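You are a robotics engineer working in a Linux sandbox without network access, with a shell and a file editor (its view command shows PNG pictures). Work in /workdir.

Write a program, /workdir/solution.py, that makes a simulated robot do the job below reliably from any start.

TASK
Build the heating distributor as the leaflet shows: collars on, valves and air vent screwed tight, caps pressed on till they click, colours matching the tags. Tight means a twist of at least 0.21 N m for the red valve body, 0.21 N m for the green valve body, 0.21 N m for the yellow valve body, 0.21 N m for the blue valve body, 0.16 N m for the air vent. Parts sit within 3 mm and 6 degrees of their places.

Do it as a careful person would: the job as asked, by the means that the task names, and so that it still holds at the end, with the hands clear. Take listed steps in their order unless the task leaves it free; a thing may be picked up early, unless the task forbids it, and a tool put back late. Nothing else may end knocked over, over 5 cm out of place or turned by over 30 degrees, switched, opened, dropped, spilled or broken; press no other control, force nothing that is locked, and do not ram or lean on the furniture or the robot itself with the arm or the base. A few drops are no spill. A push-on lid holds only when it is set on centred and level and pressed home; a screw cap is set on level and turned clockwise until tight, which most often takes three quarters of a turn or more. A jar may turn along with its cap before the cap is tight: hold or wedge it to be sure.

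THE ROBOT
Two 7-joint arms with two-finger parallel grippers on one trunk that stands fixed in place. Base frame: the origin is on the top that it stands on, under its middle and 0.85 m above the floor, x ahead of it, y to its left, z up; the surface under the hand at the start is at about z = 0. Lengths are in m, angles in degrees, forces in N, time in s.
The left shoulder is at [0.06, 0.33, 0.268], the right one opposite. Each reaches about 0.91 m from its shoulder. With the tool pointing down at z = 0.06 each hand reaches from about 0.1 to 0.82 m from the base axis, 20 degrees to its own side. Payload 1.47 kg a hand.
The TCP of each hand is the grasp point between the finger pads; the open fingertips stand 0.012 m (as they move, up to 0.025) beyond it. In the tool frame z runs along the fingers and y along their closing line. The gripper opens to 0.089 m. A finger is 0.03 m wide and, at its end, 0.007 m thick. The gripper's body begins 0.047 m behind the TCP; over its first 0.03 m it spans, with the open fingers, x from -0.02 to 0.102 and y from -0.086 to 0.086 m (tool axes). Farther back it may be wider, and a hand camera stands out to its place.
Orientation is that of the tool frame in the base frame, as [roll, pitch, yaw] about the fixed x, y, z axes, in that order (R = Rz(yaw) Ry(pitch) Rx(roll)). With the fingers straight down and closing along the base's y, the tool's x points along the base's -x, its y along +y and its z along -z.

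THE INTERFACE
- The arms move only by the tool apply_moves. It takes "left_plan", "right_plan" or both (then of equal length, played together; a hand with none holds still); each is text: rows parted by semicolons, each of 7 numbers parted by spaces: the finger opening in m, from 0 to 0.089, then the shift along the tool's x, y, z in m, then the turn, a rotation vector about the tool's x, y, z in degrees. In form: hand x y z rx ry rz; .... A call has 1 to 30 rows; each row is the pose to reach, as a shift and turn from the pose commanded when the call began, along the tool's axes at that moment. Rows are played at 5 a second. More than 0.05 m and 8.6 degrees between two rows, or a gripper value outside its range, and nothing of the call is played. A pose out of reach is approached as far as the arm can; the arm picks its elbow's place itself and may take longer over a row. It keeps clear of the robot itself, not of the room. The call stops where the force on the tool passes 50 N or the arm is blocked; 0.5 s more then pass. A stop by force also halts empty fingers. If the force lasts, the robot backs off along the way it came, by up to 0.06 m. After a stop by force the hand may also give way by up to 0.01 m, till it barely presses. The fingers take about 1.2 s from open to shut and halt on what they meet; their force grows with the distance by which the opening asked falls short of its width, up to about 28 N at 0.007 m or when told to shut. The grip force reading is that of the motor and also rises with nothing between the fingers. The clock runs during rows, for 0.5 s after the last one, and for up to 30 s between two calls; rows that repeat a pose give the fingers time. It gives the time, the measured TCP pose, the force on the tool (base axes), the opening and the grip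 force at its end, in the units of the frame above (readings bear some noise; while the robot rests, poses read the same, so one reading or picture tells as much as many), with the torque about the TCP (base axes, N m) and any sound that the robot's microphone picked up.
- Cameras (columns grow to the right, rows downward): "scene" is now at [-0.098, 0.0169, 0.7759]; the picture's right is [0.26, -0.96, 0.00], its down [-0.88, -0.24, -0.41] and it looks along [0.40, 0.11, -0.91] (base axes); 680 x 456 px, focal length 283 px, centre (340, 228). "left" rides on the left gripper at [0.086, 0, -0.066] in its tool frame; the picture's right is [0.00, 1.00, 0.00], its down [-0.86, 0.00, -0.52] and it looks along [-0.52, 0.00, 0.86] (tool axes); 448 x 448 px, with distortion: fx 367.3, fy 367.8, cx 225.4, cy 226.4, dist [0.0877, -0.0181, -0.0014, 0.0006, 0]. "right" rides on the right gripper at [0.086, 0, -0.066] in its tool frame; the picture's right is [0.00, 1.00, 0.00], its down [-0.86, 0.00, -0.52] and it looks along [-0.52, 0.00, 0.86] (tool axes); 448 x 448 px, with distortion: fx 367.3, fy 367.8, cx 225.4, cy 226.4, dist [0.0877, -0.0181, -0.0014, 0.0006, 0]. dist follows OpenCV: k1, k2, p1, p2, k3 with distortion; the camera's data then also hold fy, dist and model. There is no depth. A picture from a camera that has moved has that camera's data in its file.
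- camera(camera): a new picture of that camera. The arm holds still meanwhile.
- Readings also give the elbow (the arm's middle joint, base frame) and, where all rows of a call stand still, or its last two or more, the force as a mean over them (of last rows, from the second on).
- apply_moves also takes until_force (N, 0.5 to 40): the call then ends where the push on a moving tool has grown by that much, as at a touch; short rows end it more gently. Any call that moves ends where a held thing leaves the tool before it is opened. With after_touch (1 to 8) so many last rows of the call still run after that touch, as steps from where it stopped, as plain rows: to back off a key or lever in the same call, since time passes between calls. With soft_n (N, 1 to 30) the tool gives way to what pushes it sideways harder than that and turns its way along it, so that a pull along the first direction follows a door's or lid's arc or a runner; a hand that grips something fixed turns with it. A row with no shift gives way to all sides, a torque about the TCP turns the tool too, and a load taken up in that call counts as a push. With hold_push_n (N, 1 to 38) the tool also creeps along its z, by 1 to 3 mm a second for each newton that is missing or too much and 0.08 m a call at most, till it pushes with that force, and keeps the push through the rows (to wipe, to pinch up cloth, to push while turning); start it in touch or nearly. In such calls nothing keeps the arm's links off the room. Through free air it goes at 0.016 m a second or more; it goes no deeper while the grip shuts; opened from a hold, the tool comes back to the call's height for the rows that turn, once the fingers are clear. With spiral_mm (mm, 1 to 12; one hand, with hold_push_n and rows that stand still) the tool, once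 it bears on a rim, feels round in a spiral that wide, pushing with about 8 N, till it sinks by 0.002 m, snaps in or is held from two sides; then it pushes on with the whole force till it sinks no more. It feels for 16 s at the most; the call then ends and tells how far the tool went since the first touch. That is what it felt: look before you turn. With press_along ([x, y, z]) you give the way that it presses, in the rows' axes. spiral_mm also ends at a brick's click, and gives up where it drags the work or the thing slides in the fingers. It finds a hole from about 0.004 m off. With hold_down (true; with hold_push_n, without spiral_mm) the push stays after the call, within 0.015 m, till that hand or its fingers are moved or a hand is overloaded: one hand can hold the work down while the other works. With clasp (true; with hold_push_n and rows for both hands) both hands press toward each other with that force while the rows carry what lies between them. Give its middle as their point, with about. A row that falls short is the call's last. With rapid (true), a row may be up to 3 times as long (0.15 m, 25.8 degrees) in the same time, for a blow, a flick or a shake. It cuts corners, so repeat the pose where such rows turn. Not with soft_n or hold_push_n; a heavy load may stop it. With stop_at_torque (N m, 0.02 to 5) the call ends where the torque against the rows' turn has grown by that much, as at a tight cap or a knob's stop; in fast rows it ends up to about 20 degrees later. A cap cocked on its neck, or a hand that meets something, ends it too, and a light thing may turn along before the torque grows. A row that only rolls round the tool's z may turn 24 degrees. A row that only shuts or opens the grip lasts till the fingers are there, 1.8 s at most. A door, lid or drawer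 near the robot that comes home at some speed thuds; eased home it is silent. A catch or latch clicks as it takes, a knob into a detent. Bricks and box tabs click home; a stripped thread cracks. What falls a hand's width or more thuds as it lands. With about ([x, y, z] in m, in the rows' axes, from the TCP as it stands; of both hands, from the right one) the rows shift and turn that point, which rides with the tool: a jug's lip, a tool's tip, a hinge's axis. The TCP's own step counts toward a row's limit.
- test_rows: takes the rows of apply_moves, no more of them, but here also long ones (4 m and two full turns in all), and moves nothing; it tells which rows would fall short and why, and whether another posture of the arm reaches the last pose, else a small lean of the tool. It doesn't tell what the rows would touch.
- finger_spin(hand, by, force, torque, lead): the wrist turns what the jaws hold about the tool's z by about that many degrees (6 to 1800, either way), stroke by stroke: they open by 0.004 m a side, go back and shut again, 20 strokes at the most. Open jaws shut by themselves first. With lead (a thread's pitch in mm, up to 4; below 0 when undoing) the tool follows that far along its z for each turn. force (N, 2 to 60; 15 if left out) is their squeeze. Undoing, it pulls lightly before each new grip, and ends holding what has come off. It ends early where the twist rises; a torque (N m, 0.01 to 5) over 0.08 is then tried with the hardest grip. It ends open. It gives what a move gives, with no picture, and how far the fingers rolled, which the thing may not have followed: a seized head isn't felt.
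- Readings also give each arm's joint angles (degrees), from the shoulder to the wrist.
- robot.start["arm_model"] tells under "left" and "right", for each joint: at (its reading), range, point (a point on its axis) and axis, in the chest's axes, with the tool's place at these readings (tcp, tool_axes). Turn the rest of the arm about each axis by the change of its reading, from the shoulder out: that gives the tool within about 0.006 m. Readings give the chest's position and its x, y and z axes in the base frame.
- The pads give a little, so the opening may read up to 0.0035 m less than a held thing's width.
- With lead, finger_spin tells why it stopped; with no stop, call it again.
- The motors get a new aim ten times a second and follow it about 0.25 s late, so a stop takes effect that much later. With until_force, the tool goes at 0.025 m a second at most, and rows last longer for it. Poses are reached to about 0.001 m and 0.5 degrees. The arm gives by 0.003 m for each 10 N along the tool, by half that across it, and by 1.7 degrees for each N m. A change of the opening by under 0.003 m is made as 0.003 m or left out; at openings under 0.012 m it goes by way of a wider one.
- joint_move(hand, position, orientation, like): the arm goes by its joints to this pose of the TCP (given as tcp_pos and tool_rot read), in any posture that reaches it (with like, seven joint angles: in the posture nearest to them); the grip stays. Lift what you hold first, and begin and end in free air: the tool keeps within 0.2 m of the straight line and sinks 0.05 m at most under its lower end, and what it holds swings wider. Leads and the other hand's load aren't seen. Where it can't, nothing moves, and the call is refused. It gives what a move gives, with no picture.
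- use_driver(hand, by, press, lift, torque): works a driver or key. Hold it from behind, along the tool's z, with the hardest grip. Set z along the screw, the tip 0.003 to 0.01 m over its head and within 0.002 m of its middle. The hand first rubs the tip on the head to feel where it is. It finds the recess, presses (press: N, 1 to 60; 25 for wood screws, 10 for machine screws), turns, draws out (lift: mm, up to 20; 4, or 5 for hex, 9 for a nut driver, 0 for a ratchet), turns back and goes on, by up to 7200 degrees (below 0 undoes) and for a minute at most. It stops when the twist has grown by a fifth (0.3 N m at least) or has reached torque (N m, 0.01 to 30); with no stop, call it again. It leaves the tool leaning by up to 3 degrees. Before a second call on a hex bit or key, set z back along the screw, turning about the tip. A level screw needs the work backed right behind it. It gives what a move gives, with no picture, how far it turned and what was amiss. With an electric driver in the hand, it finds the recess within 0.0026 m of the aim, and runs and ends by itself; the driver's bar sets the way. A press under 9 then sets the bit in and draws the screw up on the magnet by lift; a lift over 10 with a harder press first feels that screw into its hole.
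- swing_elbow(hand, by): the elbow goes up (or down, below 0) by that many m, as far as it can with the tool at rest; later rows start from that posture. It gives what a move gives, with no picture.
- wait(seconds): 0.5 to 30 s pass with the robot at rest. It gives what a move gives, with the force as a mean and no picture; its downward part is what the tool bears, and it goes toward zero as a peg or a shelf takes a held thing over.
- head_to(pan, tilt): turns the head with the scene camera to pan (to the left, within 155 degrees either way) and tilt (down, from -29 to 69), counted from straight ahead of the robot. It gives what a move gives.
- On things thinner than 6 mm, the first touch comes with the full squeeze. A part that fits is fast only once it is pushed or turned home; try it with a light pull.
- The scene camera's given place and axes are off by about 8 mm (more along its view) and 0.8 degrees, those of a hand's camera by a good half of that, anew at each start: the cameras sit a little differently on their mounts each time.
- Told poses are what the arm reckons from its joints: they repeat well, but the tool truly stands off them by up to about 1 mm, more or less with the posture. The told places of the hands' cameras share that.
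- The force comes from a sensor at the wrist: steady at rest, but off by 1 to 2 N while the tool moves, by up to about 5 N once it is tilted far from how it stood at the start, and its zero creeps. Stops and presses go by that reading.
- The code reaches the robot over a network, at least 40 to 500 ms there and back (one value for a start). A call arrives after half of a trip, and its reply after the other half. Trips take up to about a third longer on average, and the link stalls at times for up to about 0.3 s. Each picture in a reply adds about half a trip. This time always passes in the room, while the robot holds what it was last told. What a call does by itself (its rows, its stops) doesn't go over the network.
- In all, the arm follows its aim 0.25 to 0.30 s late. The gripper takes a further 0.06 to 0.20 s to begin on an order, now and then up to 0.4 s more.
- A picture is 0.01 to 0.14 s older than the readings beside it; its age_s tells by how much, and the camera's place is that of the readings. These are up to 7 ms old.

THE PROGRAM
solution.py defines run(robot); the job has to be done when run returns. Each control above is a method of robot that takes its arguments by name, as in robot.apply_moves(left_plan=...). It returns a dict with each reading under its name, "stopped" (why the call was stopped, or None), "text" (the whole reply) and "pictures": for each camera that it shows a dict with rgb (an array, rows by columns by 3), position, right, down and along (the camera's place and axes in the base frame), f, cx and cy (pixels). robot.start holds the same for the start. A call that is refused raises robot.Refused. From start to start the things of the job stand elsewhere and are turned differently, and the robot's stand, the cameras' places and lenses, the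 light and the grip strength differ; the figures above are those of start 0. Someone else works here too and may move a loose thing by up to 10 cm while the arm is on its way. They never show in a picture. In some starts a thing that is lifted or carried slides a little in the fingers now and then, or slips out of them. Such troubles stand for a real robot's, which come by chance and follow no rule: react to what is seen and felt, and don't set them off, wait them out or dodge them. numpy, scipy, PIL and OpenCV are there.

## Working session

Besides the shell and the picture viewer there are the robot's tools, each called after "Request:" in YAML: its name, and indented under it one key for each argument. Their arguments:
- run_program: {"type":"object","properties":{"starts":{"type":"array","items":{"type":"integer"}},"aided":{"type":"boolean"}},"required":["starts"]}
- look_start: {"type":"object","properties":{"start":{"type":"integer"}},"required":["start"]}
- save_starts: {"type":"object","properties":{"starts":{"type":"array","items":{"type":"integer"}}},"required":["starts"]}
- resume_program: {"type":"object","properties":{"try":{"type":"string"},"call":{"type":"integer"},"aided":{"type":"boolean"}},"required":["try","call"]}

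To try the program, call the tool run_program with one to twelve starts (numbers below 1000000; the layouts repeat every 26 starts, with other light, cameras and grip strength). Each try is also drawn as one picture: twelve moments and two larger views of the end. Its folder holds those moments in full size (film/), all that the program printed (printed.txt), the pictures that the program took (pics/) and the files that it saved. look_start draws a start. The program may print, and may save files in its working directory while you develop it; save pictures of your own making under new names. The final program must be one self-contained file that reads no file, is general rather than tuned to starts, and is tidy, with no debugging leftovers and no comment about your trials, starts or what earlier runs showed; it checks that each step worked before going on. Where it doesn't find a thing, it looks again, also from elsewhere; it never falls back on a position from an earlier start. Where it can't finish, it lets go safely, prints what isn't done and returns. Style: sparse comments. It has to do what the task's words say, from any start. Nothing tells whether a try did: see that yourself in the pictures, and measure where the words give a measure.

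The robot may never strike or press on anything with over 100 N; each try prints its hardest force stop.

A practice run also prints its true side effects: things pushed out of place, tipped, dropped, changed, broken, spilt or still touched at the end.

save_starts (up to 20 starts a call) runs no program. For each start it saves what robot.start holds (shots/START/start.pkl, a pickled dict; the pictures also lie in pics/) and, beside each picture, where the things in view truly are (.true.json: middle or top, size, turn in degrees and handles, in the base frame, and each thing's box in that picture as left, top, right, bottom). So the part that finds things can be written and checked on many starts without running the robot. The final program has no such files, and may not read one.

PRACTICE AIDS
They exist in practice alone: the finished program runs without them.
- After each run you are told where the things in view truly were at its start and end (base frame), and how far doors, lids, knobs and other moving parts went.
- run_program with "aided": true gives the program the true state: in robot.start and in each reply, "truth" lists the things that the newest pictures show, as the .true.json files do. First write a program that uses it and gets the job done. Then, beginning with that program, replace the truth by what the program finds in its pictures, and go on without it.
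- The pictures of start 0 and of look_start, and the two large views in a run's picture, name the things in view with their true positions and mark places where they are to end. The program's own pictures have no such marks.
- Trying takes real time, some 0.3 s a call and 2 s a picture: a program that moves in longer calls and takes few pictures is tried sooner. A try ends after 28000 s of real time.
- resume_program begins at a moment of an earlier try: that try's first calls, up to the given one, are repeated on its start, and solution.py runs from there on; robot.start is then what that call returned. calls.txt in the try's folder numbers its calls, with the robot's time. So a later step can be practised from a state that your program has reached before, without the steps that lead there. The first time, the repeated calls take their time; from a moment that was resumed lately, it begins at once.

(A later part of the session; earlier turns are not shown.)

View /workdir/runs/002_start1/pics/000_scene.png

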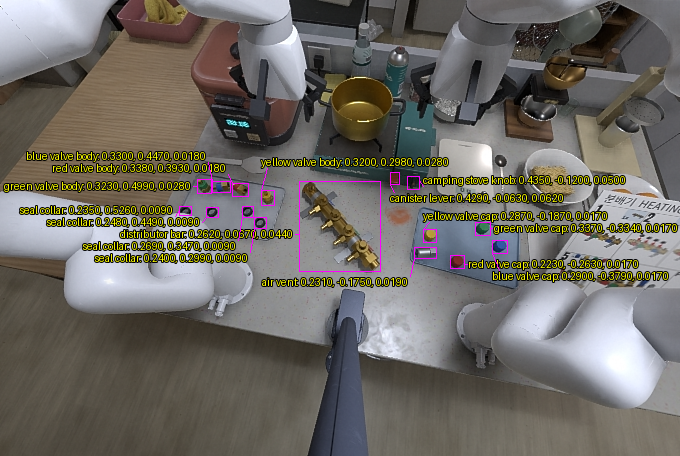

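View /workdir/runs/002_start1/pics/000_left.png

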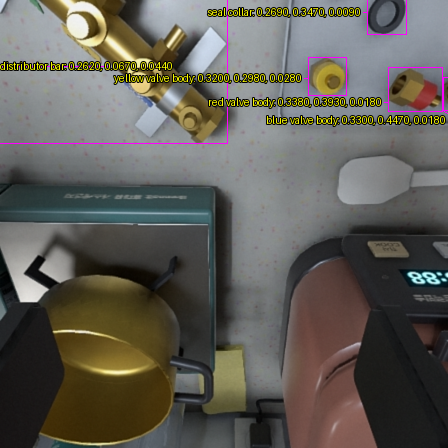

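```bash
cd /workdir; cat > tab.py <<'E'
import json,pickle,glob
for s in range(26):
    th={}
    L=[]
    for c in ['scene','left','right']:
        for t in json.load(open(f'shots/{s}/pics/000_{c}.true.json'))['things']:
            k=(t['name'],tuple(t['centre']))
            th[k]=t
    d=pickle.load(open(f'shots/{s}/start.pkl','rb'))
    print('---',s,d['left_tcp_pos'],d['right_tcp_pos'],d['head pan, tilt'],d['chest position'], d['pictures']['scene']['f'], d['pictures']['left']['f'])
    print('  '+'; '.join(f"{t['name'].replace('valve ','').replace('seal ','').replace('distributor ','')} {t['centre']} y{t.get('yaw')} t{t.get('tilt')}" for t in th.values() if 'yaw' in t))
E
python3 tab.py
python3 -c "
import cv2,numpy as np
for n,r in enumerate([range(0,9),range(9,18),range(18,26)]):
    ims=[cv2.imread(f'shots/{s}/pics/000_scene.png')[60:360,80:680] for s in r]
    while len(ims)<9: ims.append(ims[0]*0)
    cv2.imwrite(f'/tmp/m{n}.png',np.vstack([np.hstack(ims[i*3:i*3+3]) for i in range(3)]))
"
```

```text
--- 0 [0.1621, 0.7172, 0.321] [0.5245, -0.0771, 0.3422] [15.2, 65.6] [-0.0001, -0.0002, 0.2679] 283.3 367.3
  bar [0.233, 0.108, 0.044] y-160.0 t0; collar [0.289, 0.531, 0.009] y-1.0 t0; collar [0.202, 0.518, 0.009] y-36.0 t0; collar [0.322, 0.443, 0.009] y179.0 t0; collar [0.257, 0.365, 0.009] y5.0 t0; red body [0.28, 0.473, 0.018] y-5.0 t92; red cap [0.34, -0.233, 0.017] y133.0 t0; green body [0.292, 0.592, 0.018] y85.0 t92; green cap [0.243, -0.149, 0.017] y-142.0 t0; yellow body [0.311, 0.389, 0.028] y-91.0 t0; yellow cap [0.351, -0.112, 0.017] y166.0 t0; blue cap [0.344, -0.331, 0.017] y173.0 t0; air vent [0.305, -0.175, 0.019] y176.0 t90
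--- 1 [0.3404, 0.1936, 0.3534] [0.3742, -0.1168, 0.37] [10.6, 64.3] [-0.0002, -0.0001, 0.268] 292.1 367.3
  bar [0.262, 0.067, 0.044] y48.0 t0; collar [0.235, 0.526, 0.009] y-73.0 t0; collar [0.248, 0.449, 0.009] y-77.0 t0; collar [0.269, 0.347, 0.009] y73.0 t0; collar [0.24, 0.299, 0.009] y-91.0 t0; red body [0.338, 0.393, 0.018] y68.0 t92; red cap [0.223, -0.263, 0.017] y109.0 t0; green body [0.323, 0.499, 0.028] y-91.0 t0; green cap [0.337, -0.334, 0.017] y-151.0 t0; yellow body [0.32, 0.298, 0.028] y-91.0 t0; yellow cap [0.287, -0.187, 0.017] y87.0 t0; blue body [0.33, 0.447, 0.018] y111.0 t92; blue cap [0.29, -0.379, 0.017] y-99.0 t0; air vent [0.231, -0.175, 0.019] y-4.0 t90
--- 2 [0.3873, -0.0566, 0.3027] [0.0681, -0.7305, 0.3568] [-13.0, 61.6] [0.0002, -0.0001, 0.2681] 259.3 367.3
  bar [0.295, -0.17, 0.044] y-92.0 t0; collar [0.222, 0.309, 0.009] y10.0 t0; collar [0.243, 0.225, 0.009] y-93.0 t0; collar [0.337, 0.169, 0.009] y16.0 t0; collar [0.204, 0.071, 0.009] y52.0 t0; red body [0.334, 0.223, 0.018] y179.0 t92; red cap [0.223, -0.371, 0.017] y21.0 t0; green body [0.327, 0.288, 0.028] y-93.0 t0; green cap [0.334, -0.439, 0.017] y135.0 t0; yellow body [0.341, 0.105, 0.018] y53.0 t92; yellow cap [0.303, -0.565, 0.017] y143.0 t0; blue body [0.26, 0.086, 0.018] y110.0 t92; blue cap [0.231, -0.567, 0.017] y178.0 t0; air vent [0.315, -0.5, 0.019] y107.0 t90; noodle pot [0.58, -0.135, 0.151] y-90.0 t0
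--- 3 [0.3644, 0.2858, 0.3432] [0.4462, -0.1227, 0.2892] [11.8, 64.7] [-0.0001, 0.0, 0.2681] 339.4 367.3
  bar [0.262, 0.03, 0.044] y13.0 t0; collar [0.255, 0.448, 0.009] y32.0 t0; collar [0.234, 0.353, 0.009] y-89.0 t0; collar [0.277, 0.291, 0.009] y-132.0 t0; red body [0.301, 0.343, 0.018] y-78.0 t92; red cap [0.351, -0.205, 0.017] y-63.0 t0; green body [0.348, 0.463, 0.018] y30.0 t90; green cap [0.244, -0.298, 0.017] y-73.0 t0; yellow body [0.335, 0.3, 0.028] y-85.0 t0; yellow cap [0.235, -0.243, 0.017] y77.0 t0; blue body [0.273, 0.509, 0.018] y-8.0 t92; blue cap [0.295, -0.194, 0.017] y121.0 t0; air vent [0.294, -0.374, 0.019] y119.0 t90
--- 4 [0.402, 0.2301, 0.3082] [0.4435, -0.1328, 0.2753] [10.1, 65.5] [-0.0001, 0.0001, 0.268] 260.3 367.3
  bar [0.237, 0.043, 0.044] y62.0 t0; collar [0.264, 0.448, 0.009] y-179.0 t0; collar [0.235, 0.34, 0.009] y170.0 t0; collar [0.247, 0.291, 0.009] y-89.0 t0; red body [0.325, 0.36, 0.028] y-89.0 t0; red cap [0.225, -0.397, 0.017] y-149.0 t0; green body [0.275, 0.505, 0.018] y40.0 t92; green cap [0.348, -0.185, 0.017] y133.0 t0; yellow body [0.319, 0.294, 0.018] y-38.0 t92; yellow cap [0.301, -0.272, 0.017] y-28.0 t0; blue body [0.219, 0.423, 0.018] y42.0 t92; blue cap [0.237, -0.176, 0.017] y29.0 t0; air vent [0.303, -0.328, 0.019] y82.0 t90
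--- 5 [0.3936, 0.2434, 0.3572] [0.374, -0.1156, 0.3778] [4.4, 66.4] [-0.0001, 0.0, 0.268] 325.2 367.3
  bar [0.224, 0.055, 0.044] y128.0 t0; collar [0.231, 0.494, 0.009] y-157.0 t0; collar [0.256, 0.438, 0.009] y-90.0 t0; collar [0.287, 0.353, 0.009] y87.0 t0; collar [0.256, 0.304, 0.009] y-90.0 t0; red body [0.335, 0.389, 0.018] y-85.0 t92; red cap [0.278, -0.321, 0.017] y-1.0 t0; green body [0.364, 0.516, 0.018] y-103.0 t92; green cap [0.265, -0.442, 0.017] y-171.0 t0; yellow body [0.336, 0.304, 0.028] y-90.0 t0; yellow cap [0.231, -0.392, 0.017] y56.0 t0; blue body [0.336, 0.438, 0.028] y-90.0 t0; blue cap [0.327, -0.189, 0.017] y120.0 t0; air vent [0.359, -0.336, 0.019] y124.0 t90
--- 6 [0.3621, 0.1502, 0.3161] [0.3637, -0.1456, 0.3834] [2.3, 64.7] [-0.0001, -0.0, 0.268] 296.5 367.3
  bar [0.226, 0.045, 0.044] y44.0 t0; collar [0.257, 0.518, 0.009] y-116.0 t0; collar [0.256, 0.438, 0.009] y-90.0 t0; collar [0.241, 0.34, 0.009] y128.0 t0; collar [0.253, 0.284, 0.009] y-154.0 t0; red body [0.32, 0.345, 0.018] y-14.0 t92; red cap [0.285, -0.4, 0.017] y-3.0 t0; green body [0.357, 0.52, 0.018] y-62.0 t92; green cap [0.225, -0.17, 0.017] y-64.0 t0; yellow body [0.322, 0.287, 0.018] y146.0 t92; yellow cap [0.334, -0.324, 0.017] y-75.0 t0; blue body [0.325, 0.415, 0.018] y-111.0 t92; blue cap [0.334, -0.384, 0.017] y150.0 t0; air vent [0.237, -0.248, 0.019] y-9.0 t90; noodle pot [0.58, 0.065, 0.151] y-90.0 t0
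--- 7 [0.3073, 0.2425, 0.3845] [0.3894, -0.0407, 0.3223] [2.7, 65.1] [0.0001, 0.0001, 0.2679] 268.7 367.3
  bar [0.248, 0.022, 0.044] y-32.0 t0; collar [0.241, 0.482, 0.009] y7.0 t0; collar [0.251, 0.434, 0.009] y-91.0 t0; collar [0.25, 0.367, 0.009] y-91.0 t0; collar [0.249, 0.3, 0.009] y-91.0 t0; red body [0.327, 0.354, 0.018] y135.0 t92; red cap [0.285, -0.183, 0.017] y-116.0 t0; green body [0.344, 0.399, 0.018] y-106.0 t92; green cap [0.27, -0.259, 0.017] y-143.0 t0; yellow body [0.25, 0.526, 0.018] y86.0 t90; yellow cap [0.205, -0.245, 0.017] y-25.0 t0; blue body [0.297, 0.407, 0.018] y90.0 t92; blue cap [0.29, -0.393, 0.017] y20.0 t0; air vent [0.293, -0.341, 0.019] y108.0 t90; noodle pot [0.58, 0.065, 0.151] y-90.0 t0
--- 8 [0.4305, 0.247, 0.2806] [0.3587, -0.1571, 0.3676] [8.6, 68.8] [0.0, -0.0, 0.268] 319.7 367.3
  bar [0.206, 0.032, 0.044] y88.0 t0; collar [0.267, 0.475, 0.009] y123.0 t0; collar [0.221, 0.413, 0.009] y77.0 t0; collar [0.229, 0.346, 0.009] y-95.0 t0; collar [0.249, 0.29, 0.009] y-91.0 t0; red body [0.331, 0.355, 0.028] y-91.0 t0; red cap [0.241, -0.416, 0.017] y152.0 t0; green body [0.334, 0.489, 0.028] y-91.0 t0; green cap [0.338, -0.382, 0.017] y-110.0 t0; yellow body [0.33, 0.269, 0.018] y108.0 t93; yellow cap [0.314, -0.308, 0.017] y2.0 t0; blue body [0.298, 0.416, 0.018] y153.0 t92; blue cap [0.24, -0.18, 0.017] y142.0 t0; air vent [0.319, -0.214, 0.019] y-154.0 t90; noodle pot [0.58, 0.065, 0.151] y-90.0 t0
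--- 9 [0.3798, 0.0937, 0.3212] [0.3466, -0.1813, 0.3676] [-7.2, 65.3] [-0.0, 0.0002, 0.268] 271.7 367.3
  bar [0.239, -0.02, 0.044] y111.0 t0; collar [0.216, 0.449, 0.009] y-107.0 t0; collar [0.246, 0.371, 0.009] y-87.0 t0; collar [0.249, 0.304, 0.009] y-87.0 t0; collar [0.281, 0.213, 0.009] y-80.0 t0; red body [0.329, 0.308, 0.028] y-87.0 t0; red cap [0.225, -0.357, 0.017] y116.0 t0; green body [0.323, 0.442, 0.028] y-87.0 t0; green cap [0.276, -0.489, 0.017] y-67.0 t0; yellow body [0.363, 0.258, 0.018] y-50.0 t91; yellow cap [0.33, -0.278, 0.017] y-2.0 t0; blue body [0.326, 0.375, 0.028] y-87.0 t0; blue cap [0.352, -0.433, 0.017] y81.0 t0; air vent [0.338, -0.376, 0.019] y-167.0 t90; noodle pot [0.58, 0.015, 0.151] y-90.0 t0
--- 10 [0.1193, 0.7263, 0.2762] [0.4627, -0.0235, 0.2974] [18.7, 65.2] [0.0001, -0.0002, 0.2681] 257.0 367.3
  bar [0.234, 0.121, 0.044] y167.0 t0; collar [0.214, 0.594, 0.009] y-83.0 t0; collar [0.222, 0.528, 0.009] y-83.0 t0; red body [0.34, 0.492, 0.018] y5.0 t90; red cap [0.226, -0.211, 0.017] y-36.0 t0; green body [0.293, 0.604, 0.028] y-83.0 t0; green cap [0.306, -0.332, 0.017] y-148.0 t0; yellow body [0.287, 0.391, 0.018] y-111.0 t92; yellow cap [0.362, -0.112, 0.017] y-177.0 t0; blue body [0.272, 0.528, 0.018] y142.0 t92; blue cap [0.355, -0.278, 0.017] y101.0 t0; air vent [0.276, -0.15, 0.019] y0.0 t90; noodle pot [0.58, 0.165, 0.151] y-90.0 t0
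--- 11 [0.385, 0.0723, 0.3788] [0.3807, -0.2625, 0.3588] [-8.3, 64.5] [0.0, 0.0001, 0.2679] 278.8 367.3
  bar [0.27, -0.02, 0.044] y-50.0 t0; collar [0.267, 0.428, 0.009] y72.0 t0; collar [0.256, 0.338, 0.009] y-90.0 t0; collar [0.259, 0.29, 0.009] y21.0 t0; collar [0.227, 0.194, 0.009] y121.0 t0; red body [0.336, 0.271, 0.028] y-90.0 t0; red cap [0.368, -0.515, 0.017] y69.0 t0; green body [0.336, 0.405, 0.028] y-90.0 t0; green cap [0.271, -0.46, 0.017] y132.0 t0; yellow body [0.361, 0.226, 0.018] y158.0 t93; yellow cap [0.345, -0.451, 0.017] y-32.0 t0; blue body [0.336, 0.338, 0.028] y-90.0 t0; blue cap [0.279, -0.4, 0.017] y96.0 t0; air vent [0.333, -0.321, 0.019] y-81.0 t90
--- 12 [0.3935, 0.3611, 0.3076] [0.4629, -0.0056, 0.3697] [3.0, 63.6] [-0.0001, 0.0001, 0.2679] 256.0 367.3
  bar [0.271, 0.075, 0.044] y-1.0 t0; collar [0.381, 0.51, 0.01] y2.0 t0; collar [0.225, 0.455, 0.009] y-87.0 t0; collar [0.234, 0.296, 0.009] y-114.0 t0; red body [0.361, 0.447, 0.018] y31.0 t92; red cap [0.318, -0.309, 0.017] y133.0 t0; green body [0.309, 0.497, 0.018] y-133.0 t92; green cap [0.256, -0.394, 0.017] y90.0 t0; yellow body [0.286, 0.352, 0.018] y-135.0 t92; yellow cap [0.204, -0.28, 0.017] y-77.0 t0; blue body [0.272, 0.43, 0.018] y-118.0 t92; blue cap [0.256, -0.193, 0.017] y-132.0 t0; air vent [0.213, -0.337, 0.019] y123.0 t90; noodle pot [0.58, 0.065, 0.151] y-90.0 t0
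--- 13 [0.069, 0.7305, 0.3283] [0.4627, 0.0051, 0.3714] [41.1, 56.3] [0.0, 0.0001, 0.2682] 319.9 367.3
  bar [0.323, 0.349, 0.044] y-79.0 t0; collar [0.22, 0.824, 0.009] y52.0 t0; collar [0.238, 0.724, 0.009] y-148.0 t0; collar [0.216, 0.664, 0.009] y-139.0 t0; collar [0.218, 0.612, 0.009] y-96.0 t0; red body [0.318, 0.675, 0.018] y-36.0 t92; red cap [0.227, 0.128, 0.017] y167.0 t0; green body [0.32, 0.803, 0.028] y-96.0 t0; green cap [0.326, -0.009, 0.017] y-134.0 t0; yellow body [0.297, 0.603, 0.028] y-96.0 t0; yellow cap [0.271, 0.081, 0.017] y-2.0 t0; blue body [0.312, 0.737, 0.028] y-96.0 t0; blue cap [0.269, -0.102, 0.017] y12.0 t0; air vent [0.321, 0.102, 0.019] y-82.0 t90
--- 14 [0.4413, 0.1389, 0.2941] [0.369, -0.2794, 0.3217] [-4.1, 66.9] [0.0, -0.0, 0.268] 321.9 367.3
  bar [0.217, -0.041, 0.044] y61.0 t0; collar [0.262, 0.399, 0.009] y-90.0 t0; collar [0.258, 0.244, 0.009] y80.0 t0; collar [0.204, 0.281, 0.009] y29.0 t0; collar [0.252, 0.171, 0.009] y-47.0 t0; red body [0.343, 0.24, 0.018] y-86.0 t91; red cap [0.243, -0.368, 0.017] y33.0 t0; green body [0.336, 0.374, 0.018] y-129.0 t92; green cap [0.23, -0.516, 0.017] y-24.0 t0; yellow body [0.212, 0.39, 0.018] y73.0 t92; yellow cap [0.29, -0.295, 0.017] y-111.0 t0; blue body [0.314, 0.328, 0.028] y-93.0 t0; blue cap [0.32, -0.449, 0.017] y-23.0 t0; air vent [0.296, -0.391, 0.019] y-92.0 t90; noodle pot [0.58, -0.035, 0.151] y-90.0 t0
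--- 15 [0.4625, 0.0048, 0.299] [0.3633, -0.2861, 0.3623] [-10.6, 65.1] [0.0002, -0.0, 0.2679] 312.8 367.3
  bar [0.25, -0.058, 0.044] y-23.0 t0; collar [0.253, 0.381, 0.009] y-20.0 t0; collar [0.232, 0.319, 0.009] y7.0 t0; collar [0.219, 0.253, 0.009] y45.0 t0; collar [0.268, 0.182, 0.009] y14.0 t0; red body [0.325, 0.277, 0.018] y-56.0 t92; green body [0.334, 0.398, 0.028] y-91.0 t0; green cap [0.282, -0.516, 0.017] y-155.0 t0; yellow body [0.329, 0.197, 0.028] y-91.0 t0; yellow cap [0.352, -0.445, 0.017] y51.0 t0; blue body [0.352, 0.346, 0.018] y-106.0 t92; blue cap [0.298, -0.292, 0.017] y-57.0 t0; air vent [0.228, -0.285, 0.019] y69.0 t90; noodle pot [0.58, -0.035, 0.151] y-90.0 t0; camping stove [0.58, -0.085, 0.054] y-90.0 t0
--- 16 [0.3692, 0.2787, 0.3214] [0.3905, -0.0313, 0.3002] [7.8, 61.7] [0.0001, -0.0, 0.2681] 316.4 367.3
  bar [0.255, 0.066, 0.044] y163.0 t0; collar [0.248, 0.527, 0.009] y-101.0 t0; collar [0.228, 0.382, 0.009] y-65.0 t0; collar [0.21, 0.329, 0.009] y-101.0 t0; red body [0.301, 0.38, 0.028] y-101.0 t0; red cap [0.213, -0.276, 0.017] y-80.0 t0; green body [0.344, 0.49, 0.018] y119.0 t92; green cap [0.272, -0.28, 0.017] y91.0 t0; yellow body [0.308, 0.305, 0.018] y-79.0 t92; yellow cap [0.337, -0.296, 0.017] y42.0 t0; blue body [0.286, 0.464, 0.018] y143.0 t92; blue cap [0.311, -0.197, 0.017] y-102.0 t0; air vent [0.251, -0.134, 0.019] y-88.0 t90; noodle pot [0.58, 0.115, 0.151] y-90.0 t0
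--- 17 [0.4518, 0.4394, 0.2834] [0.4622, -0.0222, 0.3492] [10.7, 61.0] [0.0, 0.0, 0.2681] 285.5 367.3
  bar [0.232, 0.116, 0.044] y-3.0 t0; collar [0.279, 0.356, 0.009] y168.0 t0; collar [0.218, 0.324, 0.009] y35.0 t0; red body [0.329, 0.414, 0.028] y-91.0 t0; red cap [0.324, -0.216, 0.017] y-25.0 t0; green body [0.318, 0.535, 0.018] y9.0 t92; green cap [0.294, -0.324, 0.017] y-59.0 t0; yellow body [0.359, 0.33, 0.018] y-20.0 t90; yellow cap [0.215, -0.18, 0.017] y-15.0 t0; blue body [0.326, 0.457, 0.018] y87.0 t92; blue cap [0.313, -0.16, 0.017] y49.0 t0; air vent [0.323, -0.277, 0.019] y169.0 t90
--- 18 [0.3439, 0.1872, 0.3471] [0.3765, -0.107, 0.3118] [1.7, 63.8] [-0.0002, -0.0001, 0.268] 295.3 367.3
  bar [0.258, 0.04, 0.044] y-33.0 t0; collar [0.266, 0.511, 0.009] y-102.0 t0; collar [0.309, 0.32, 0.009] y-129.0 t0; collar [0.226, 0.393, 0.009] y174.0 t0; collar [0.235, 0.318, 0.009] y83.0 t0; red body [0.336, 0.371, 0.028] y-90.0 t0; red cap [0.27, -0.324, 0.017] y4.0 t0; green body [0.352, 0.489, 0.018] y29.0 t92; green cap [0.216, -0.356, 0.017] y167.0 t0; yellow body [0.366, 0.307, 0.018] y-95.0 t92; yellow cap [0.323, -0.358, 0.017] y101.0 t0; blue body [0.322, 0.425, 0.018] y-105.0 t92; blue cap [0.311, -0.21, 0.017] y128.0 t0; air vent [0.215, -0.209, 0.019] y-48.0 t90
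--- 19 [0.0883, 0.7299, 0.3217] [0.4622, -0.0209, 0.3555] [19.4, 65.4] [0.0, -0.0001, 0.2678] 289.3 367.3
  bar [0.211, 0.107, 0.044] y-177.0 t0; collar [0.258, 0.607, 0.009] y-56.0 t0; collar [0.269, 0.528, 0.009] y127.0 t0; collar [0.214, 0.495, 0.009] y-155.0 t0; red body [0.356, 0.46, 0.018] y37.0 t90; red cap [0.227, -0.257, 0.017] y73.0 t0; green body [0.273, 0.466, 0.018] y169.0 t92; green cap [0.308, -0.232, 0.017] y14.0 t0; yellow body [0.348, 0.386, 0.018] y-81.0 t90; yellow cap [0.227, -0.117, 0.017] y139.0 t0; blue body [0.317, 0.606, 0.018] y143.0 t92; blue cap [0.337, -0.097, 0.017] y-152.0 t0; air vent [0.208, -0.171, 0.019] y-24.0 t90
--- 20 [0.3893, -0.0405, 0.3214] [0.0688, -0.7305, 0.364] [-16.5, 62.6] [-0.0, -0.0001, 0.268] 256.4 367.3
  bar [0.238, -0.153, 0.044] y-101.0 t0; collar [0.224, 0.303, 0.009] y82.0 t0; collar [0.277, 0.254, 0.009] y132.0 t0; collar [0.224, 0.173, 0.009] y124.0 t0; collar [0.247, 0.105, 0.009] y-91.0 t0; red body [0.305, 0.154, 0.018] y56.0 t92; red cap [0.215, -0.467, 0.017] y-173.0 t0; green body [0.337, 0.324, 0.018] y78.0 t92; green cap [0.341, -0.377, 0.017] y-124.0 t0; yellow body [0.353, 0.123, 0.018] y57.0 t92; yellow cap [0.268, -0.558, 0.017] y-105.0 t0; blue body [0.36, 0.227, 0.018] y-3.0 t90; blue cap [0.319, -0.451, 0.017] y-82.0 t0; air vent [0.34, -0.526, 0.019] y170.0 t90; noodle pot [0.58, -0.135, 0.151] y-90.0 t0
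--- 21 [0.4343, 0.1598, 0.3008] [0.3783, -0.2672, 0.3534] [1.9, 61.0] [-0.0, 0.0001, 0.268] 351.5 367.3
  bar [0.277, -0.036, 0.044] y73.0 t0; collar [0.223, 0.429, 0.009] y-159.0 t0; collar [0.262, 0.306, 0.009] y40.0 t0; collar [0.214, 0.253, 0.009] y-91.0 t0; collar [0.267, 0.178, 0.009] y-103.0 t0; red body [0.322, 0.271, 0.028] y-89.0 t0; red cap [0.321, -0.372, 0.017] y175.0 t0; green body [0.335, 0.4, 0.018] y0.0 t92; green cap [0.259, -0.466, 0.017] y-83.0 t0; yellow body [0.323, 0.204, 0.028] y-89.0 t0; yellow cap [0.256, -0.405, 0.017] y153.0 t0; blue body [0.341, 0.346, 0.018] y169.0 t92; blue cap [0.312, -0.277, 0.017] y78.0 t0; air vent [0.326, -0.45, 0.019] y158.0 t90
--- 22 [0.3634, 0.1473, 0.3148] [0.3591, -0.1566, 0.3617] [3.8, 65.0] [-0.0002, 0.0001, 0.2681] 321.9 367.3
  bar [0.251, 0.062, 0.044] y-34.0 t0; collar [0.214, 0.435, 0.009] y-65.0 t0; collar [0.28, 0.412, 0.009] y-116.0 t0; collar [0.218, 0.352, 0.009] y159.0 t0; collar [0.285, 0.265, 0.009] y-81.0 t0; red body [0.329, 0.36, 0.028] y-86.0 t0; red cap [0.316, -0.263, 0.017] y-115.0 t0; green body [0.318, 0.476, 0.018] y-21.0 t92; green cap [0.315, -0.205, 0.017] y13.0 t0; yellow body [0.334, 0.293, 0.028] y-86.0 t0; yellow cap [0.255, -0.313, 0.017] y-180.0 t0; blue body [0.355, 0.426, 0.018] y23.0 t90; blue cap [0.308, -0.373, 0.017] y-127.0 t0; air vent [0.226, -0.368, 0.019] y16.0 t90; noodle pot [0.58, 0.065, 0.151] y-90.0 t0
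--- 23 [0.3869, 0.0629, 0.3] [0.3515, -0.3013, 0.3645] [-8.6, 65.9] [-0.0, 0.0002, 0.2681] 322.5 367.3
  bar [0.242, -0.016, 0.044] y-19.0 t0; collar [0.26, 0.405, 0.009] y-59.0 t0; collar [0.251, 0.319, 0.009] y-89.0 t0; collar [0.253, 0.269, 0.009] y-75.0 t0; collar [0.225, 0.199, 0.009] y-56.0 t0; red body [0.341, 0.265, 0.018] y-19.0 t92; red cap [0.25, -0.399, 0.017] y-134.0 t0; green body [0.298, 0.168, 0.018] y169.0 t92; green cap [0.28, -0.513, 0.017] y40.0 t0; yellow body [0.347, 0.167, 0.018] y-87.0 t90; yellow cap [0.243, -0.28, 0.017] y25.0 t0; blue body [0.312, 0.353, 0.018] y109.0 t92; blue cap [0.213, -0.459, 0.017] y-152.0 t0; air vent [0.313, -0.41, 0.019] y-175.0 t90; noodle pot [0.58, -0.035, 0.151] y-90.0 t0
--- 24 [0.4092, 0.2162, 0.2954] [0.3744, -0.1117, 0.331] [9.7, 64.4] [-0.0, -0.0, 0.268] 299.3 367.3
  bar [0.267, 0.044, 0.044] y131.0 t0; collar [0.237, 0.532, 0.009] y-59.0 t0; collar [0.224, 0.428, 0.009] y133.0 t0; collar [0.238, 0.373, 0.009] y-95.0 t0; collar [0.232, 0.306, 0.009] y-95.0 t0; red body [0.317, 0.366, 0.028] y-95.0 t0; red cap [0.292, -0.328, 0.017] y138.0 t0; green body [0.297, 0.516, 0.018] y175.0 t92; green cap [0.286, -0.219, 0.017] y24.0 t0; yellow body [0.341, 0.273, 0.018] y-76.0 t90; yellow cap [0.207, -0.187, 0.017] y73.0 t0; blue body [0.34, 0.475, 0.018] y0.0 t92; blue cap [0.236, -0.359, 0.017] y-146.0 t0; air vent [0.239, -0.256, 0.019] y-43.0 t90; noodle pot [0.58, 0.065, 0.151] y-90.0 t0
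--- 25 [0.1592, 0.7179, 0.369] [0.4623, -0.0203, 0.3492] [15.7, 62.9] [-0.0001, 0.0001, 0.268] 272.6 367.3
  bar [0.352, 0.1, 0.044] y-92.0 t0; collar [0.217, 0.56, 0.009] y169.0 t0; collar [0.211, 0.479, 0.009] y-38.0 t0; collar [0.222, 0.348, 0.009] y-7.0 t0; red body [0.32, 0.424, 0.028] y-92.0 t0; red cap [0.297, -0.311, 0.017] y-172.0 t0; green body [0.32, 0.583, 0.018] y154.0 t92; green cap [0.228, -0.33, 0.017] y-6.0 t0; yellow body [0.293, 0.35, 0.018] y-117.0 t92; yellow cap [0.352, -0.324, 0.017] y30.0 t0; blue body [0.35, 0.489, 0.018] y-146.0 t92; blue cap [0.305, -0.151, 0.017] y141.0 t0; air vent [0.296, -0.258, 0.019] y170.0 t90; noodle pot [0.58, 0.115, 0.151] y-90.0 t0
```

View /tmp/m0.png

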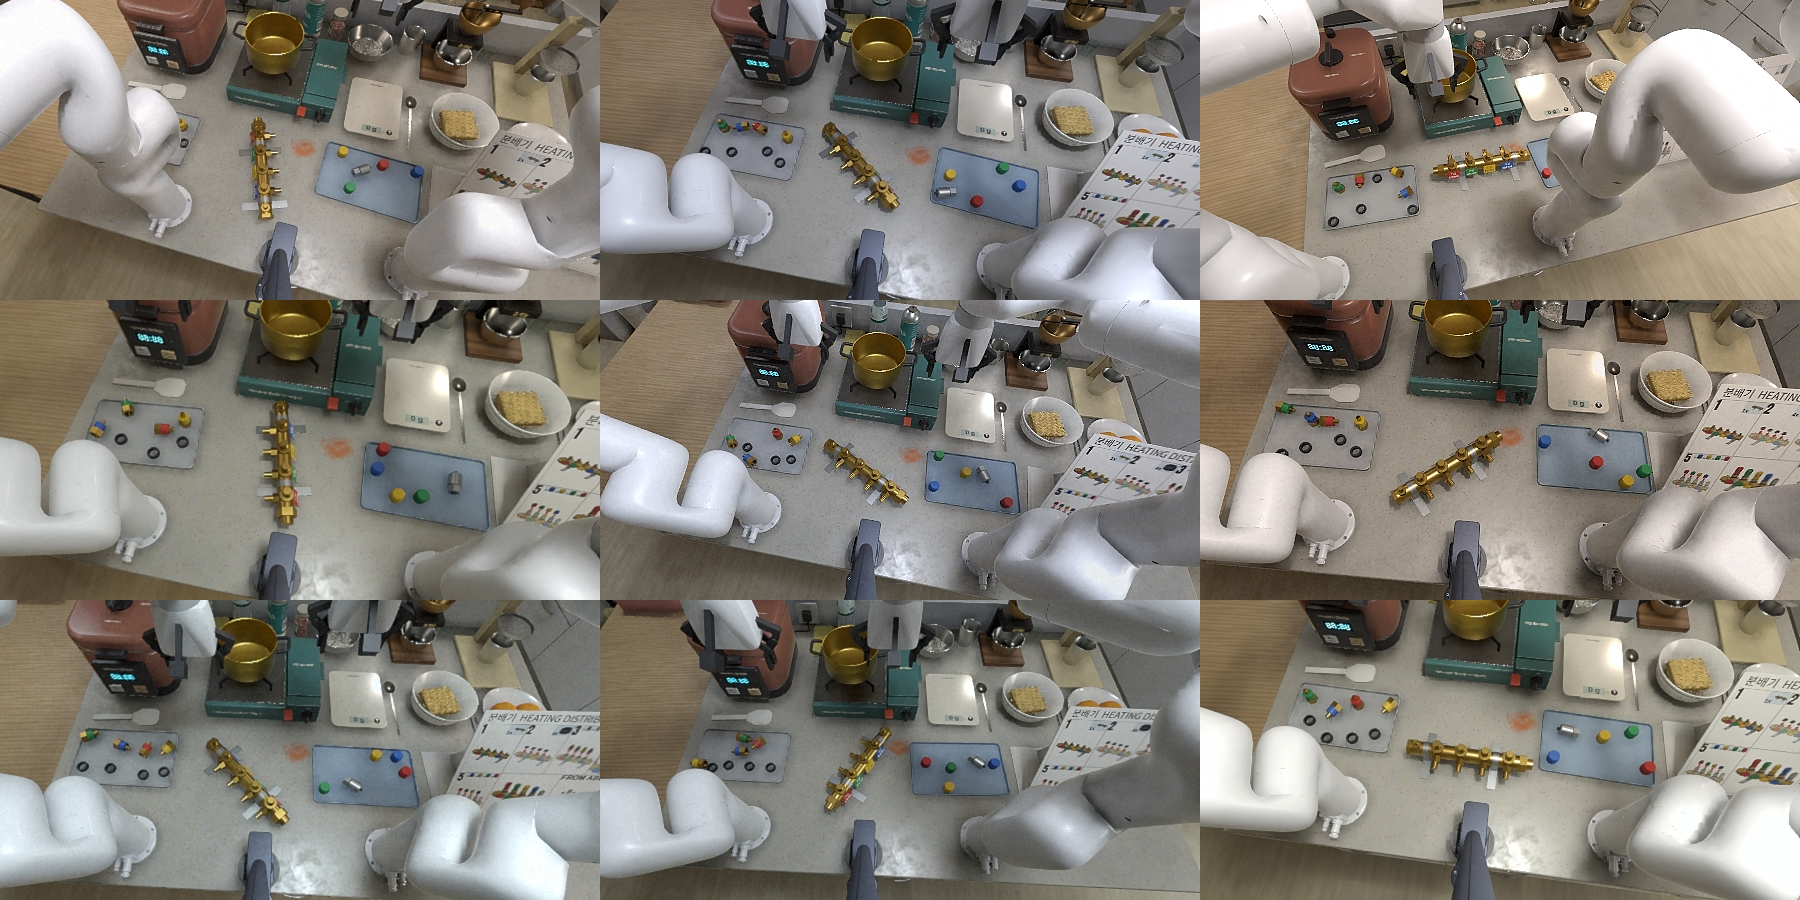

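```bash
mkdir -p /workdir/dev; cd /workdir; cat > dev/base.py <<'E'
import numpy as np, cv2, json, pickle
from scipy.spatial.transform import Rotation as Rot

def rpy2R(r): return Rot.from_euler('xyz', r, degrees=True).as_matrix()
def R2rpy(R): return [float(v) for v in Rot.from_matrix(R).as_euler('xyz', degrees=True)]
def Rz(a): return Rot.from_euler('z', a, degrees=True).as_matrix()
def Ry(a): return Rot.from_euler('y', a, degrees=True).as_matrix()
def Rx(a): return Rot.from_euler('x', a, degrees=True).as_matrix()
DOWN = np.diag([-1., 1., -1.])
CAM_P = np.array([0.086, 0, -0.066])
CAM_Z = np.array([-0.5174, 0, 0.8557])
def look_pose(target, dist, az, el):
    """camera at dist from target; az = heading of view, el = depression"""
    R = Rz(az) @ Ry(el - 58.85) @ DOWN
    c = np.array(target) - dist * (R @ CAM_Z)
    return c - R @ CAM_P, R
def brief(r):
    return {k: v for k, v in r.items() if k not in ('pictures', 'arm_model', 'text')}
E
cat dev/base.py > solution.py; cat >> solution.py <<'E'
def run(robot):
    s = robot.start
    print([m for m in dir(robot) if not m.startswith('_')])
    print(json.dumps(s.get('truth')))
    def jm(hand,p,R):
        try:
            r = robot.joint_move(hand=hand, position=[float(v) for v in p], orientation=R2rpy(R))
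            print(r['text']); return True
        except robot.Refused as e:
            print('REF', e); return False
    def shot(c):
        r = robot.camera(camera=c); print('shot', c, r['text'][:200]); return r
    jm('right', [0.4,-0.1,0.33], DOWN)
    r=robot.head_to(pan=-50, tilt=45); print(r['text'], list(r['pictures']))
    shot('scene')
    for tgt,d,az,el in [([0.3,-0.58,0.16],0.38,-60,45),([0.3,-0.58,0.16],0.30,-70,45)]:
        if jm('right',*look_pose(tgt,d,az,el)): shot('right')
    jm('right', [0.35,-0.27,0.2], DOWN); shot('right')
    if jm('right', *look_pose([0.231,-0.175,0.02],0.16,0,70)): shot('right')
    jm('right', [0.35,-0.27,0.3], DOWN)
    if jm('left', *look_pose([0.262,0.067,0.05],0.33,0,85)): shot('left')
    if jm('left', *look_pose([0.262,0.067,0.05],0.25,-42,55)): shot('left')
    if jm('left', *look_pose([0.30,0.11,0.05],0.17,-42,55)): shot('left')
    if jm('left', *look_pose([0.22,0.02,0.05],0.17,-42,55)): shot('left')
    if jm('left', *look_pose([0.29,0.41,0.02],0.33,0,85)): shot('left')
    if jm('left', *look_pose([0.33,0.42,0.02],0.16,0,70)): shot('left')
    if jm('left', *look_pose([0.30,0.31,0.02],0.18,0,65)): shot('left')
E
```

```text
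(no output)
```

Request:
run_program:
  starts: [1]
  aided: true

```text
start 1: the program ran to its end; ended at 28 s after 26 calls; force stops 0; side effects: none; picture: runs/004_start1/film.png
truly, at the start (base frame, m): distributor bar middle [0.262, 0.067, 0.044], turned 48.0 degrees; seal collar middle [0.235, 0.526, 0.009], turned -73.0 degrees; seal collar middle [0.248, 0.449, 0.009], turned -77.0 degrees; seal collar middle [0.269, 0.347, 0.009], turned 73.0 degrees; seal collar middle [0.24, 0.299, 0.009], turned -91.0 degrees; red valve body middle [0.338, 0.393, 0.018], turned 68.0 degrees; red valve cap middle [0.223, -0.263, 0.017], turned 109.0 degrees; green valve body middle [0.323, 0.499, 0.028], turned -91.0 degrees; green valve cap middle [0.337, -0.334, 0.017], turned -151.0 degrees; yellow valve body middle [0.32, 0.298, 0.028], turned -91.0 degrees; yellow valve cap middle [0.287, -0.187, 0.017], turned 87.0 degrees; blue valve body middle [0.33, 0.447, 0.018], turned 111.0 degrees; blue valve cap middle [0.29, -0.379, 0.017], turned -99.0 degrees; air vent middle [0.231, -0.175, 0.019], turned -4.0 degrees; canister lever middle [0.429, -0.063, 0.062], turned to 0.0 degrees (shut 0.0, open 45.0); camping stove knob middle [0.435, -0.12, 0.05], turned to 0.0 degrees (shut 0.0, open 150.0)
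truly, at the end (base frame, m): distributor bar middle [0.262, 0.067, 0.044], turned 48.0 degrees; seal collar middle [0.269, 0.347, 0.009], turned 73.0 degrees; seal collar middle [0.24, 0.299, 0.009], turned -91.0 degrees; red valve body middle [0.338, 0.393, 0.018], turned 68.0 degrees; red valve cap middle [0.223, -0.263, 0.017], turned 109.0 degrees; green valve cap middle [0.337, -0.334, 0.017], turned -151.0 degrees; yellow valve body middle [0.32, 0.298, 0.028], turned -91.0 degrees; yellow valve cap middle [0.287, -0.187, 0.017], turned 87.0 degrees; blue valve body middle [0.33, 0.447, 0.018], turned 111.0 degrees; blue valve cap middle [0.29, -0.379, 0.017], turned -99.0 degrees; air vent middle [0.238, -0.204, 0.019], turned 13.0 degrees; small grey tray middle [0.282, 0.399, 0.006], turned -91.0 degrees; rice paddle middle [0.435, 0.437, 0.005], turned -86.0 degrees; camping stove knob middle [0.435, -0.12, 0.05], turned to 0.0 degrees (shut 0.0, open 150.0); small blue tray middle [0.278, -0.29, 0.006], turned -96.0 degrees; kitchen scale tare button middle [0.454, -0.34, 0.019], slid to -0.0 (shut 0.0, open 0.002)
truly, parts that move: canister lever turns from 0 (shut) to 45 (open) degrees: 0 at the start, 0 to 0 on the way, 0 at the end; camping stove knob turns from 0 (shut) to 150 (open) degrees: 0 at the start, 0 to 0 on the way, 0 at the end; canister cover turns from 0 (shut) to 88 (open) degrees: -0 at the start, -0 to -0 on the way, -0 at the end; rice cooker cook button slides from 0 (shut) to 3 (open) mm: -0 at the start, -0 to -0 on the way, -0 at the end; rice cooker cancel button slides from 0 (shut) to 3 (open) mm: -0 at the start, -0 to -0 on the way, -0 at the end; kitchen scale tare button slides from 0 (shut) to 2 (open) mm: -0 at the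 start, -0 to -0 on the way, -0 at the end
2.5, -149.8]
right_elbow: [-0.029, -0.4639, 0.5179]
chest position: [-0.0002, -0.0001, 0.268]
chest axes: [[1.0, 0.0, 0.0], [0.0, 1.0, 0.0], [0.0, 0.0, 1.0]]
head pan, tilt: [-49.9, 44.9]
shot left taken
clock: 23.6
left_tcp_pos: [0.3093, 0.4105, 0.2514]
left_tool_rot: [-179.8, -26.1, 179.8]
left_contact_force: [1.0, -0.8, -0.4]
left_ft_torque: [0.11, 0.16, -0.05]
left_opening: 0.0887
left_grasp_force: 0.1
left_joint angles: [82.2, -72.2, -59.5, 125.7, -39.0, 122.5, -136.6]
left_elbow: [0.068, 0.6038, 0.3828]
right_tcp_pos: [0.3503, -0.27, 0.3003]
right_tool_rot: [180.0, 0.0, 180.0]
right_contact_force: [0.1, 0.1, -0.4]
right_ft_torque: [-0.02, 0.0, -0.01]
right_opening: 0.0887
right_grasp_force: 0.0
right_joint angles: [48.2, -41.6, -26.3, 136.3, -17.3, 82.5, -149.8]
right_elbow: [-0.029, -0.4639, 0.5179]
chest position: [-0.0002, -0.0001, 0.268]
chest axes: [[1.0, 0.0001, 0.0], [-0.0001, 1.0, 0.0], [0.0, 0.0, 1.0]]
head pan, tilt: [-49.9, 44.9]
shot left taken
clock: 25.6
left_tcp_pos: [0.3469, 0.42, 0.089]
left_tool_rot: [-179.9, -11.3, -179.8]
left_contact_force: [0.4, -0.5, -0.3]
left_ft_torque: [0.06, 0.07, -0.01]
left_opening: 0.0887
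left_grasp_force: 0.1
left_joint angles: [73.0, -84.4, -77.3, 144.7, -69.1, 101.3, -140.4]
left_elbow: [0.0238, 0.6232, 0.308]
right_tcp_pos: [0.3502, -0.2701, 0.3003]
right_tool_rot: [180.0, 0.0, 180.0]
right_contact_force: [0.1, 0.3, -0.4]
right_ft_torque: [-0.03, 0.01, 0.0]
right_opening: 0.0887
right_grasp_force: 0.0
right_joint angles: [48.2, -41.6, -26.3, 136.4, -17.3, 82.5, -149.8]
right_elbow: [-0.029, -0.4639, 0.5179]
chest position: [-0.0002, -0.0001, 0.268]
chest axes: [[1.0, 0.0, 0.0], [0.0, 1.0, 0.0], [0.0, 0.0, 1.0]]
head pan, tilt: [-49.9, 44.9]
shot left taken
clock: 27.3
left_tcp_pos: [0.3017, 0.31, 0.108]
left_tool_rot: [179.6, -6.2, 179.9]
left_contact_force: [0.0, -0.3, 0.3]
left_ft_torque: [0.03, 0.0, -0.02]
left_opening: 0.0887
left_grasp_force: 0.0
left_joint angles: [76.0, -80.3, -68.3, 159.0, -61.5, 92.2, -123.5]
left_elbow: [0.038, 0.619, 0.3368]
right_tcp_pos: [0.3502, -0.2702, 0.3004]
right_tool_rot: [180.0, 0.0, 180.0]
right_contact_force: [0.3, 0.0, -0.4]
right_ft_torque: [0.0, 0.04, -0.01]
right_opening: 0.0887
right_grasp_force: 0.1
right_joint angles: [48.2, -41.6, -26.3, 136.3, -17.3, 82.5, -149.8]
right_elbow: [-0.029, -0.4639, 0.5179]
chest position: [-0.0002, -0.0001, 0.268]
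chest axes: [[1.0, 0.0, 0.0], [0.0, 1.0, 0.0], [0.0, 0.0, 1.0]]
head pan, tilt: [-49.9, 44.9]
shot left taken
```

```bash
cd /workdir; ls runs/004_start1 runs/004_start1/*/; cat runs/004_start1/calls.txt | cut -c1-200; head -c 5000 runs/004_start1/printed.txt; grep REF runs/004_start1/printed.txt
cat > dev/mont.py <<'E'
import sys,cv2,numpy as np
# mont.py out cols scale files...
out,cols,sc=sys.argv[1],int(sys.argv[2]),float(sys.argv[3])
ims=[]
for f in sys.argv[4:]:
    im=cv2.resize(cv2.imread(f),None,fx=sc,fy=sc,interpolation=cv2.INTER_CUBIC if sc>1 else cv2.INTER_AREA)
    cv2.putText(im,f.split('/')[-1][:-4],(3,12),0,0.45,(0,255,255),1)
    ims.append(im)
H=max(i.shape[0] for i in ims);W=max(i.shape[1] for i in ims)
rows=(len(ims)+cols-1)//cols
M=np.zeros((rows*H,cols*W,3),np.uint8)
for k,i in enumerate(ims): M[k//cols*H:k//cols*H+i.shape[0],k%cols*W:k%cols*W+i.shape[1]]=i
cv2.imwrite(out,M)
E
```

```text
runs/004_start1:
calls.txt
film
film.png
pics
printed.txt
solution.py

runs/004_start1/film/:
00_0s.png
01_3s.png
02_3s.png
03_9s.png
04_9s.png
05_15s.png
06_15s.png
07_21s.png
08_21s.png
09_26s.png
10_26s.png
11_28s.png

runs/004_start1/pics/:
000_left.json
000_left.png
000_right.json
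000_right.png
000_scene.json
000_scene.png
003_scene.json
003_scene.png
005_right.json
005_right.png
007_right.json
007_right.png
010_right.json
010_right.png
012_right.json
012_right.png
016_left.json
016_left.png
018_left.json
018_left.png
020_left.json
020_left.png
023_left.json
023_left.png
025_left.json
025_left.png
027_left.json
027_left.png
030_left.json
030_left.png
1 1.0 s joint_move
2 3.0 s head_to
3 3.2 s camera
4 5.5 s joint_move
5 5.8 s camera
6 7.2 s joint_move
7 7.5 s camera
8 9.4 s joint_move
9 9.7 s camera
10 11.1 s joint_move
11 11.4 s camera
12 13.2 s joint_move
13 14.9 s joint_move
14 15.2 s camera
15 17.1 s joint_move
16 17.3 s camera
17 18.8 s joint_move
18 19.1 s camera
19 20.6 s joint_move
20 20.9 s camera
21 23.6 s joint_move
22 23.9 s camera
23 25.6 s joint_move
24 25.8 s camera
25 27.3 s joint_move
26 27.5 s camera
['Refused', 'start']
[{"name": "distributor bar", "centre": [0.262, 0.067, 0.044], "size": [0.31, 0.13, 0.088], "yaw": 48.0, "tilt": 0, "foot_top_z": [0.0, 0.088]}, {"name": "seal collar", "centre": [0.235, 0.526, 0.009], "size": [0.031, 0.031, 0.01], "yaw": -73.0, "tilt": 0, "foot_top_z": [0.004, 0.014]}, {"name": "seal collar", "centre": [0.248, 0.449, 0.009], "size": [0.031, 0.031, 0.01], "yaw": -77.0, "tilt": 0, "foot_top_z": [0.004, 0.014]}, {"name": "seal collar", "centre": [0.269, 0.347, 0.009], "size": [0.031, 0.031, 0.01], "yaw": 73.0, "tilt": 0, "foot_top_z": [0.004, 0.014]}, {"name": "seal collar", "centre": [0.24, 0.299, 0.009], "size": [0.031, 0.031, 0.01], "yaw": -91.0, "tilt": 0, "foot_top_z": [0.004, 0.014]}, {"name": "red valve body", "centre": [0.338, 0.393, 0.018], "size": [0.028, 0.032, 0.047], "yaw": 68.0, "tilt": 92, "foot_top_z": [0.003, 0.032]}, {"name": "red valve cap", "centre": [0.223, -0.263, 0.017], "size":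 [0.03, 0.03, 0.025], "yaw": 109.0, "tilt": 0, "foot_top_z": [0.004, 0.029]}, {"name": "green valve body", "centre": [0.323, 0.499, 0.028], "size": [0.028, 0.032, 0.047], "yaw": -91.0, "tilt": 0, "foot_top_z": [0.004, 0.051]}, {"name": "green valve cap", "centre": [0.337, -0.334, 0.017], "size": [0.03, 0.03, 0.025], "yaw": -151.0, "tilt": 0, "foot_top_z": [0.004, 0.029]}, {"name": "yellow valve body", "centre": [0.32, 0.298, 0.028], "size": [0.028, 0.032, 0.047], "yaw": -91.0, "tilt": 0, "foot_top_z": [0.004, 0.051]}, {"name": "yellow valve cap", "centre": [0.287, -0.187, 0.017], "size": [0.03, 0.03, 0.025], "yaw": 87.0, "tilt": 0, "foot_top_z": [0.004, 0.029]}, {"name": "blue valve body", "centre": [0.33, 0.447, 0.018], "size": [0.028, 0.032, 0.047], "yaw": 111.0, "tilt": 92, "foot_top_z": [0.003, 0.032]}, {"name": "blue valve cap", "centre": [0.29, -0.379, 0.017], "size": [0.03, 0.03, 0.025], "yaw": -99.0, "tilt": 0, "foot_top_z": [0.004, 0.029]}, {"name": "air vent", "centre": [0.231, -0.175, 0.019], "size": [0.03, 0.03, 0.056], "yaw": -4.0, "tilt": 90, "foot_top_z": [0.004, 0.034]}, {"name": "canister lever", "centre": [0.429, -0.063, 0.062], "handles": [[0.422, -0.063, 0.062]], "moves": "turns", "axis": [0.0, -1.0, 0.0], "pivot": [0.448, -0.063, 0.062], "now": 0.0, "shut_open": [0.0, 45.0]}, {"name": "camping stove knob", "centre": [0.435, -0.12, 0.05], "handles": [[0.427, -0.12, 0.05]], "moves": "turns", "axis": [1.0, 0.0, 0.0], "pivot": [0.445, -0.12, 0.05], "now": 0.0, "shut_open": [0.0, 150.0]}]
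clock: 1.0
left_tcp_pos: [0.3403, 0.1935, 0.3534]
left_tool_rot: [180.0, 0.0, -180.0]
left_contact_force: [0.0, -0.1, 0.0]
left_ft_torque: [0.0, 0.0, 0.0]
left_opening: 0.0887
left_grasp_force: 0.1
left_joint angles: [62.7, -36.7, -25.1, 125.1, -14.7, 89.0, -137.6]
left_elbow: [0.017, 0.462, 0.5309]
right_tcp_pos: [0.4003, -0.0997, 0.3291]
right_tool_rot: [-179.9, -0.2, 179.9]
right_contact_force: [0.0, 0.0, -0.4]
right_ft_torque: [0.0, 0.0, 0.0]
right_opening: 0.0887
right_grasp_force: 0.1
right_joint angles: [54.5, -13.8, -17.9, 114.0, -4.3, 79.4, -142.0]
right_elbow: [0.0612, -0.3571, 0.564]
chest position: [-0.0002, -0.0001, 0.268]
chest axes: [[1.0, 0.0, 0.0], [0.0, 1.0, 0.0], [0.0, 0.0, 1.0]]
head pan, tilt: [10.6, 64.3]
clock: 3.0
left_tcp_pos: [0.3404, 0.1936, 0.3534]
left_tool_rot: [180.0, 0.0, -180.0]
left_contact_force: [0.1, -0.1, 0.1]
left_ft_torque: [0.01, 0.01, 0.0]
left_opening: 0.0887
left_grasp_force: 0.0
left_joint angles: [62.7, -36.7, -25.1, 125.1, -14.7, 89.0, -137.6]
left_elbow: [0.017, 0.462, 0.5309]
right_tcp_pos: [0.4002, -0.0998, 0.3296]
right_tool_rot: [-180.0, 0.0, 180.0]
right_contact_force: [0.2, -0.1, 0.0]
right_ft_torque: [0.02, 0.02, 0.01]
right_opening: 0.0887
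right_grasp_force: 0.0
right_joint angles: [54.5, -14.0, -17.9, 114.2, -4.3, 79.3, -142.0]
right_elbow: [0.0599, -0.358, 0.5638]
chest position: [-0.0002, -0.0001, 0.268]
chest axes: [[1.0, 0.0, 0.0], [0.0, 1.0, 0.0], [0.0, 0.0, 1.0]]
head pan, tilt: [-49.9, 44.9] []
shot scene taken
clock: 5.5
left_tcp_pos: [0.3403, 0.1934, 0.3534]
left_tool_rot: [180.0, 0.0, 179.9]
left_contact_force: [0.0, 0.0, 0.1]
left_ft_torque: [0.0, 0.0, 0.0]
left_opening: 0.0887
left_grasp_force: 0.1
left_joint angles: [62.7, -36.7, -25.1, 125.1, -14.7, 89.0, -137.6]
left_elbow: [0.017, 0.462, 0.5309]
right_tcp_pos: [0.2147, -0.4333, 0.3853]
right_tool_rot: [180.0, 13.8, 120.0]
right_contact_force: [0.0, -0.3, 0.2]
right_ft_torque: [0.05, 0.0, 0.0]
right_opening: 0.0887
right_grasp_force: 0.0
right_joint angles: [5.8, -67.1, -9.0, 137.4, -20.8, 101.9, -123.9]
right_elbow: [-0.1881, -0.3631, 0.4298]
chest position: [-0.0002, -0.0001, 0.268]
chest axes: [[1.0, -0.0001, 0.0], [0.0001, 1.0, 0.0], [0.0, 0.0, 1.0]]
head pan, tilt: [-49.9, 44.9]
shot right taken
clock: 7.2
left_tcp_pos: [0.3403, 0.1936, 0.3533]
left_tool_rot: [180.0, 0.0, -180.0]
left_contact_force: [0.1, 0.0, 0.0]
left_ft_torque: [0.01, 0.0, -0.01]
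left_opening: 0.0887
left_grasp_force: 0.1
left_joint angles: [62.7, -36.8, -25.1, 125.1, -14.7, 89.0, 
```

```bash
cd /workdir/runs/004_start1/pics; python3 /workdir/dev/mont.py /tmp/a.png 2 2 005_right.png 007_right.png; python3 /workdir/dev/mont.py /tmp/b.png 3 1.4 010_right.png 012_right.png 016_left.png 018_left.png 020_left.png 023_left.png;  python3 /workdir/dev/mont.py /tmp/c.png 3 1.4 025_left.png 027_left.png 030_left.png; python3 /workdir/dev/mont.py /tmp/d.png 1 1.5 003_scene.png
```

```text
(no output)
```

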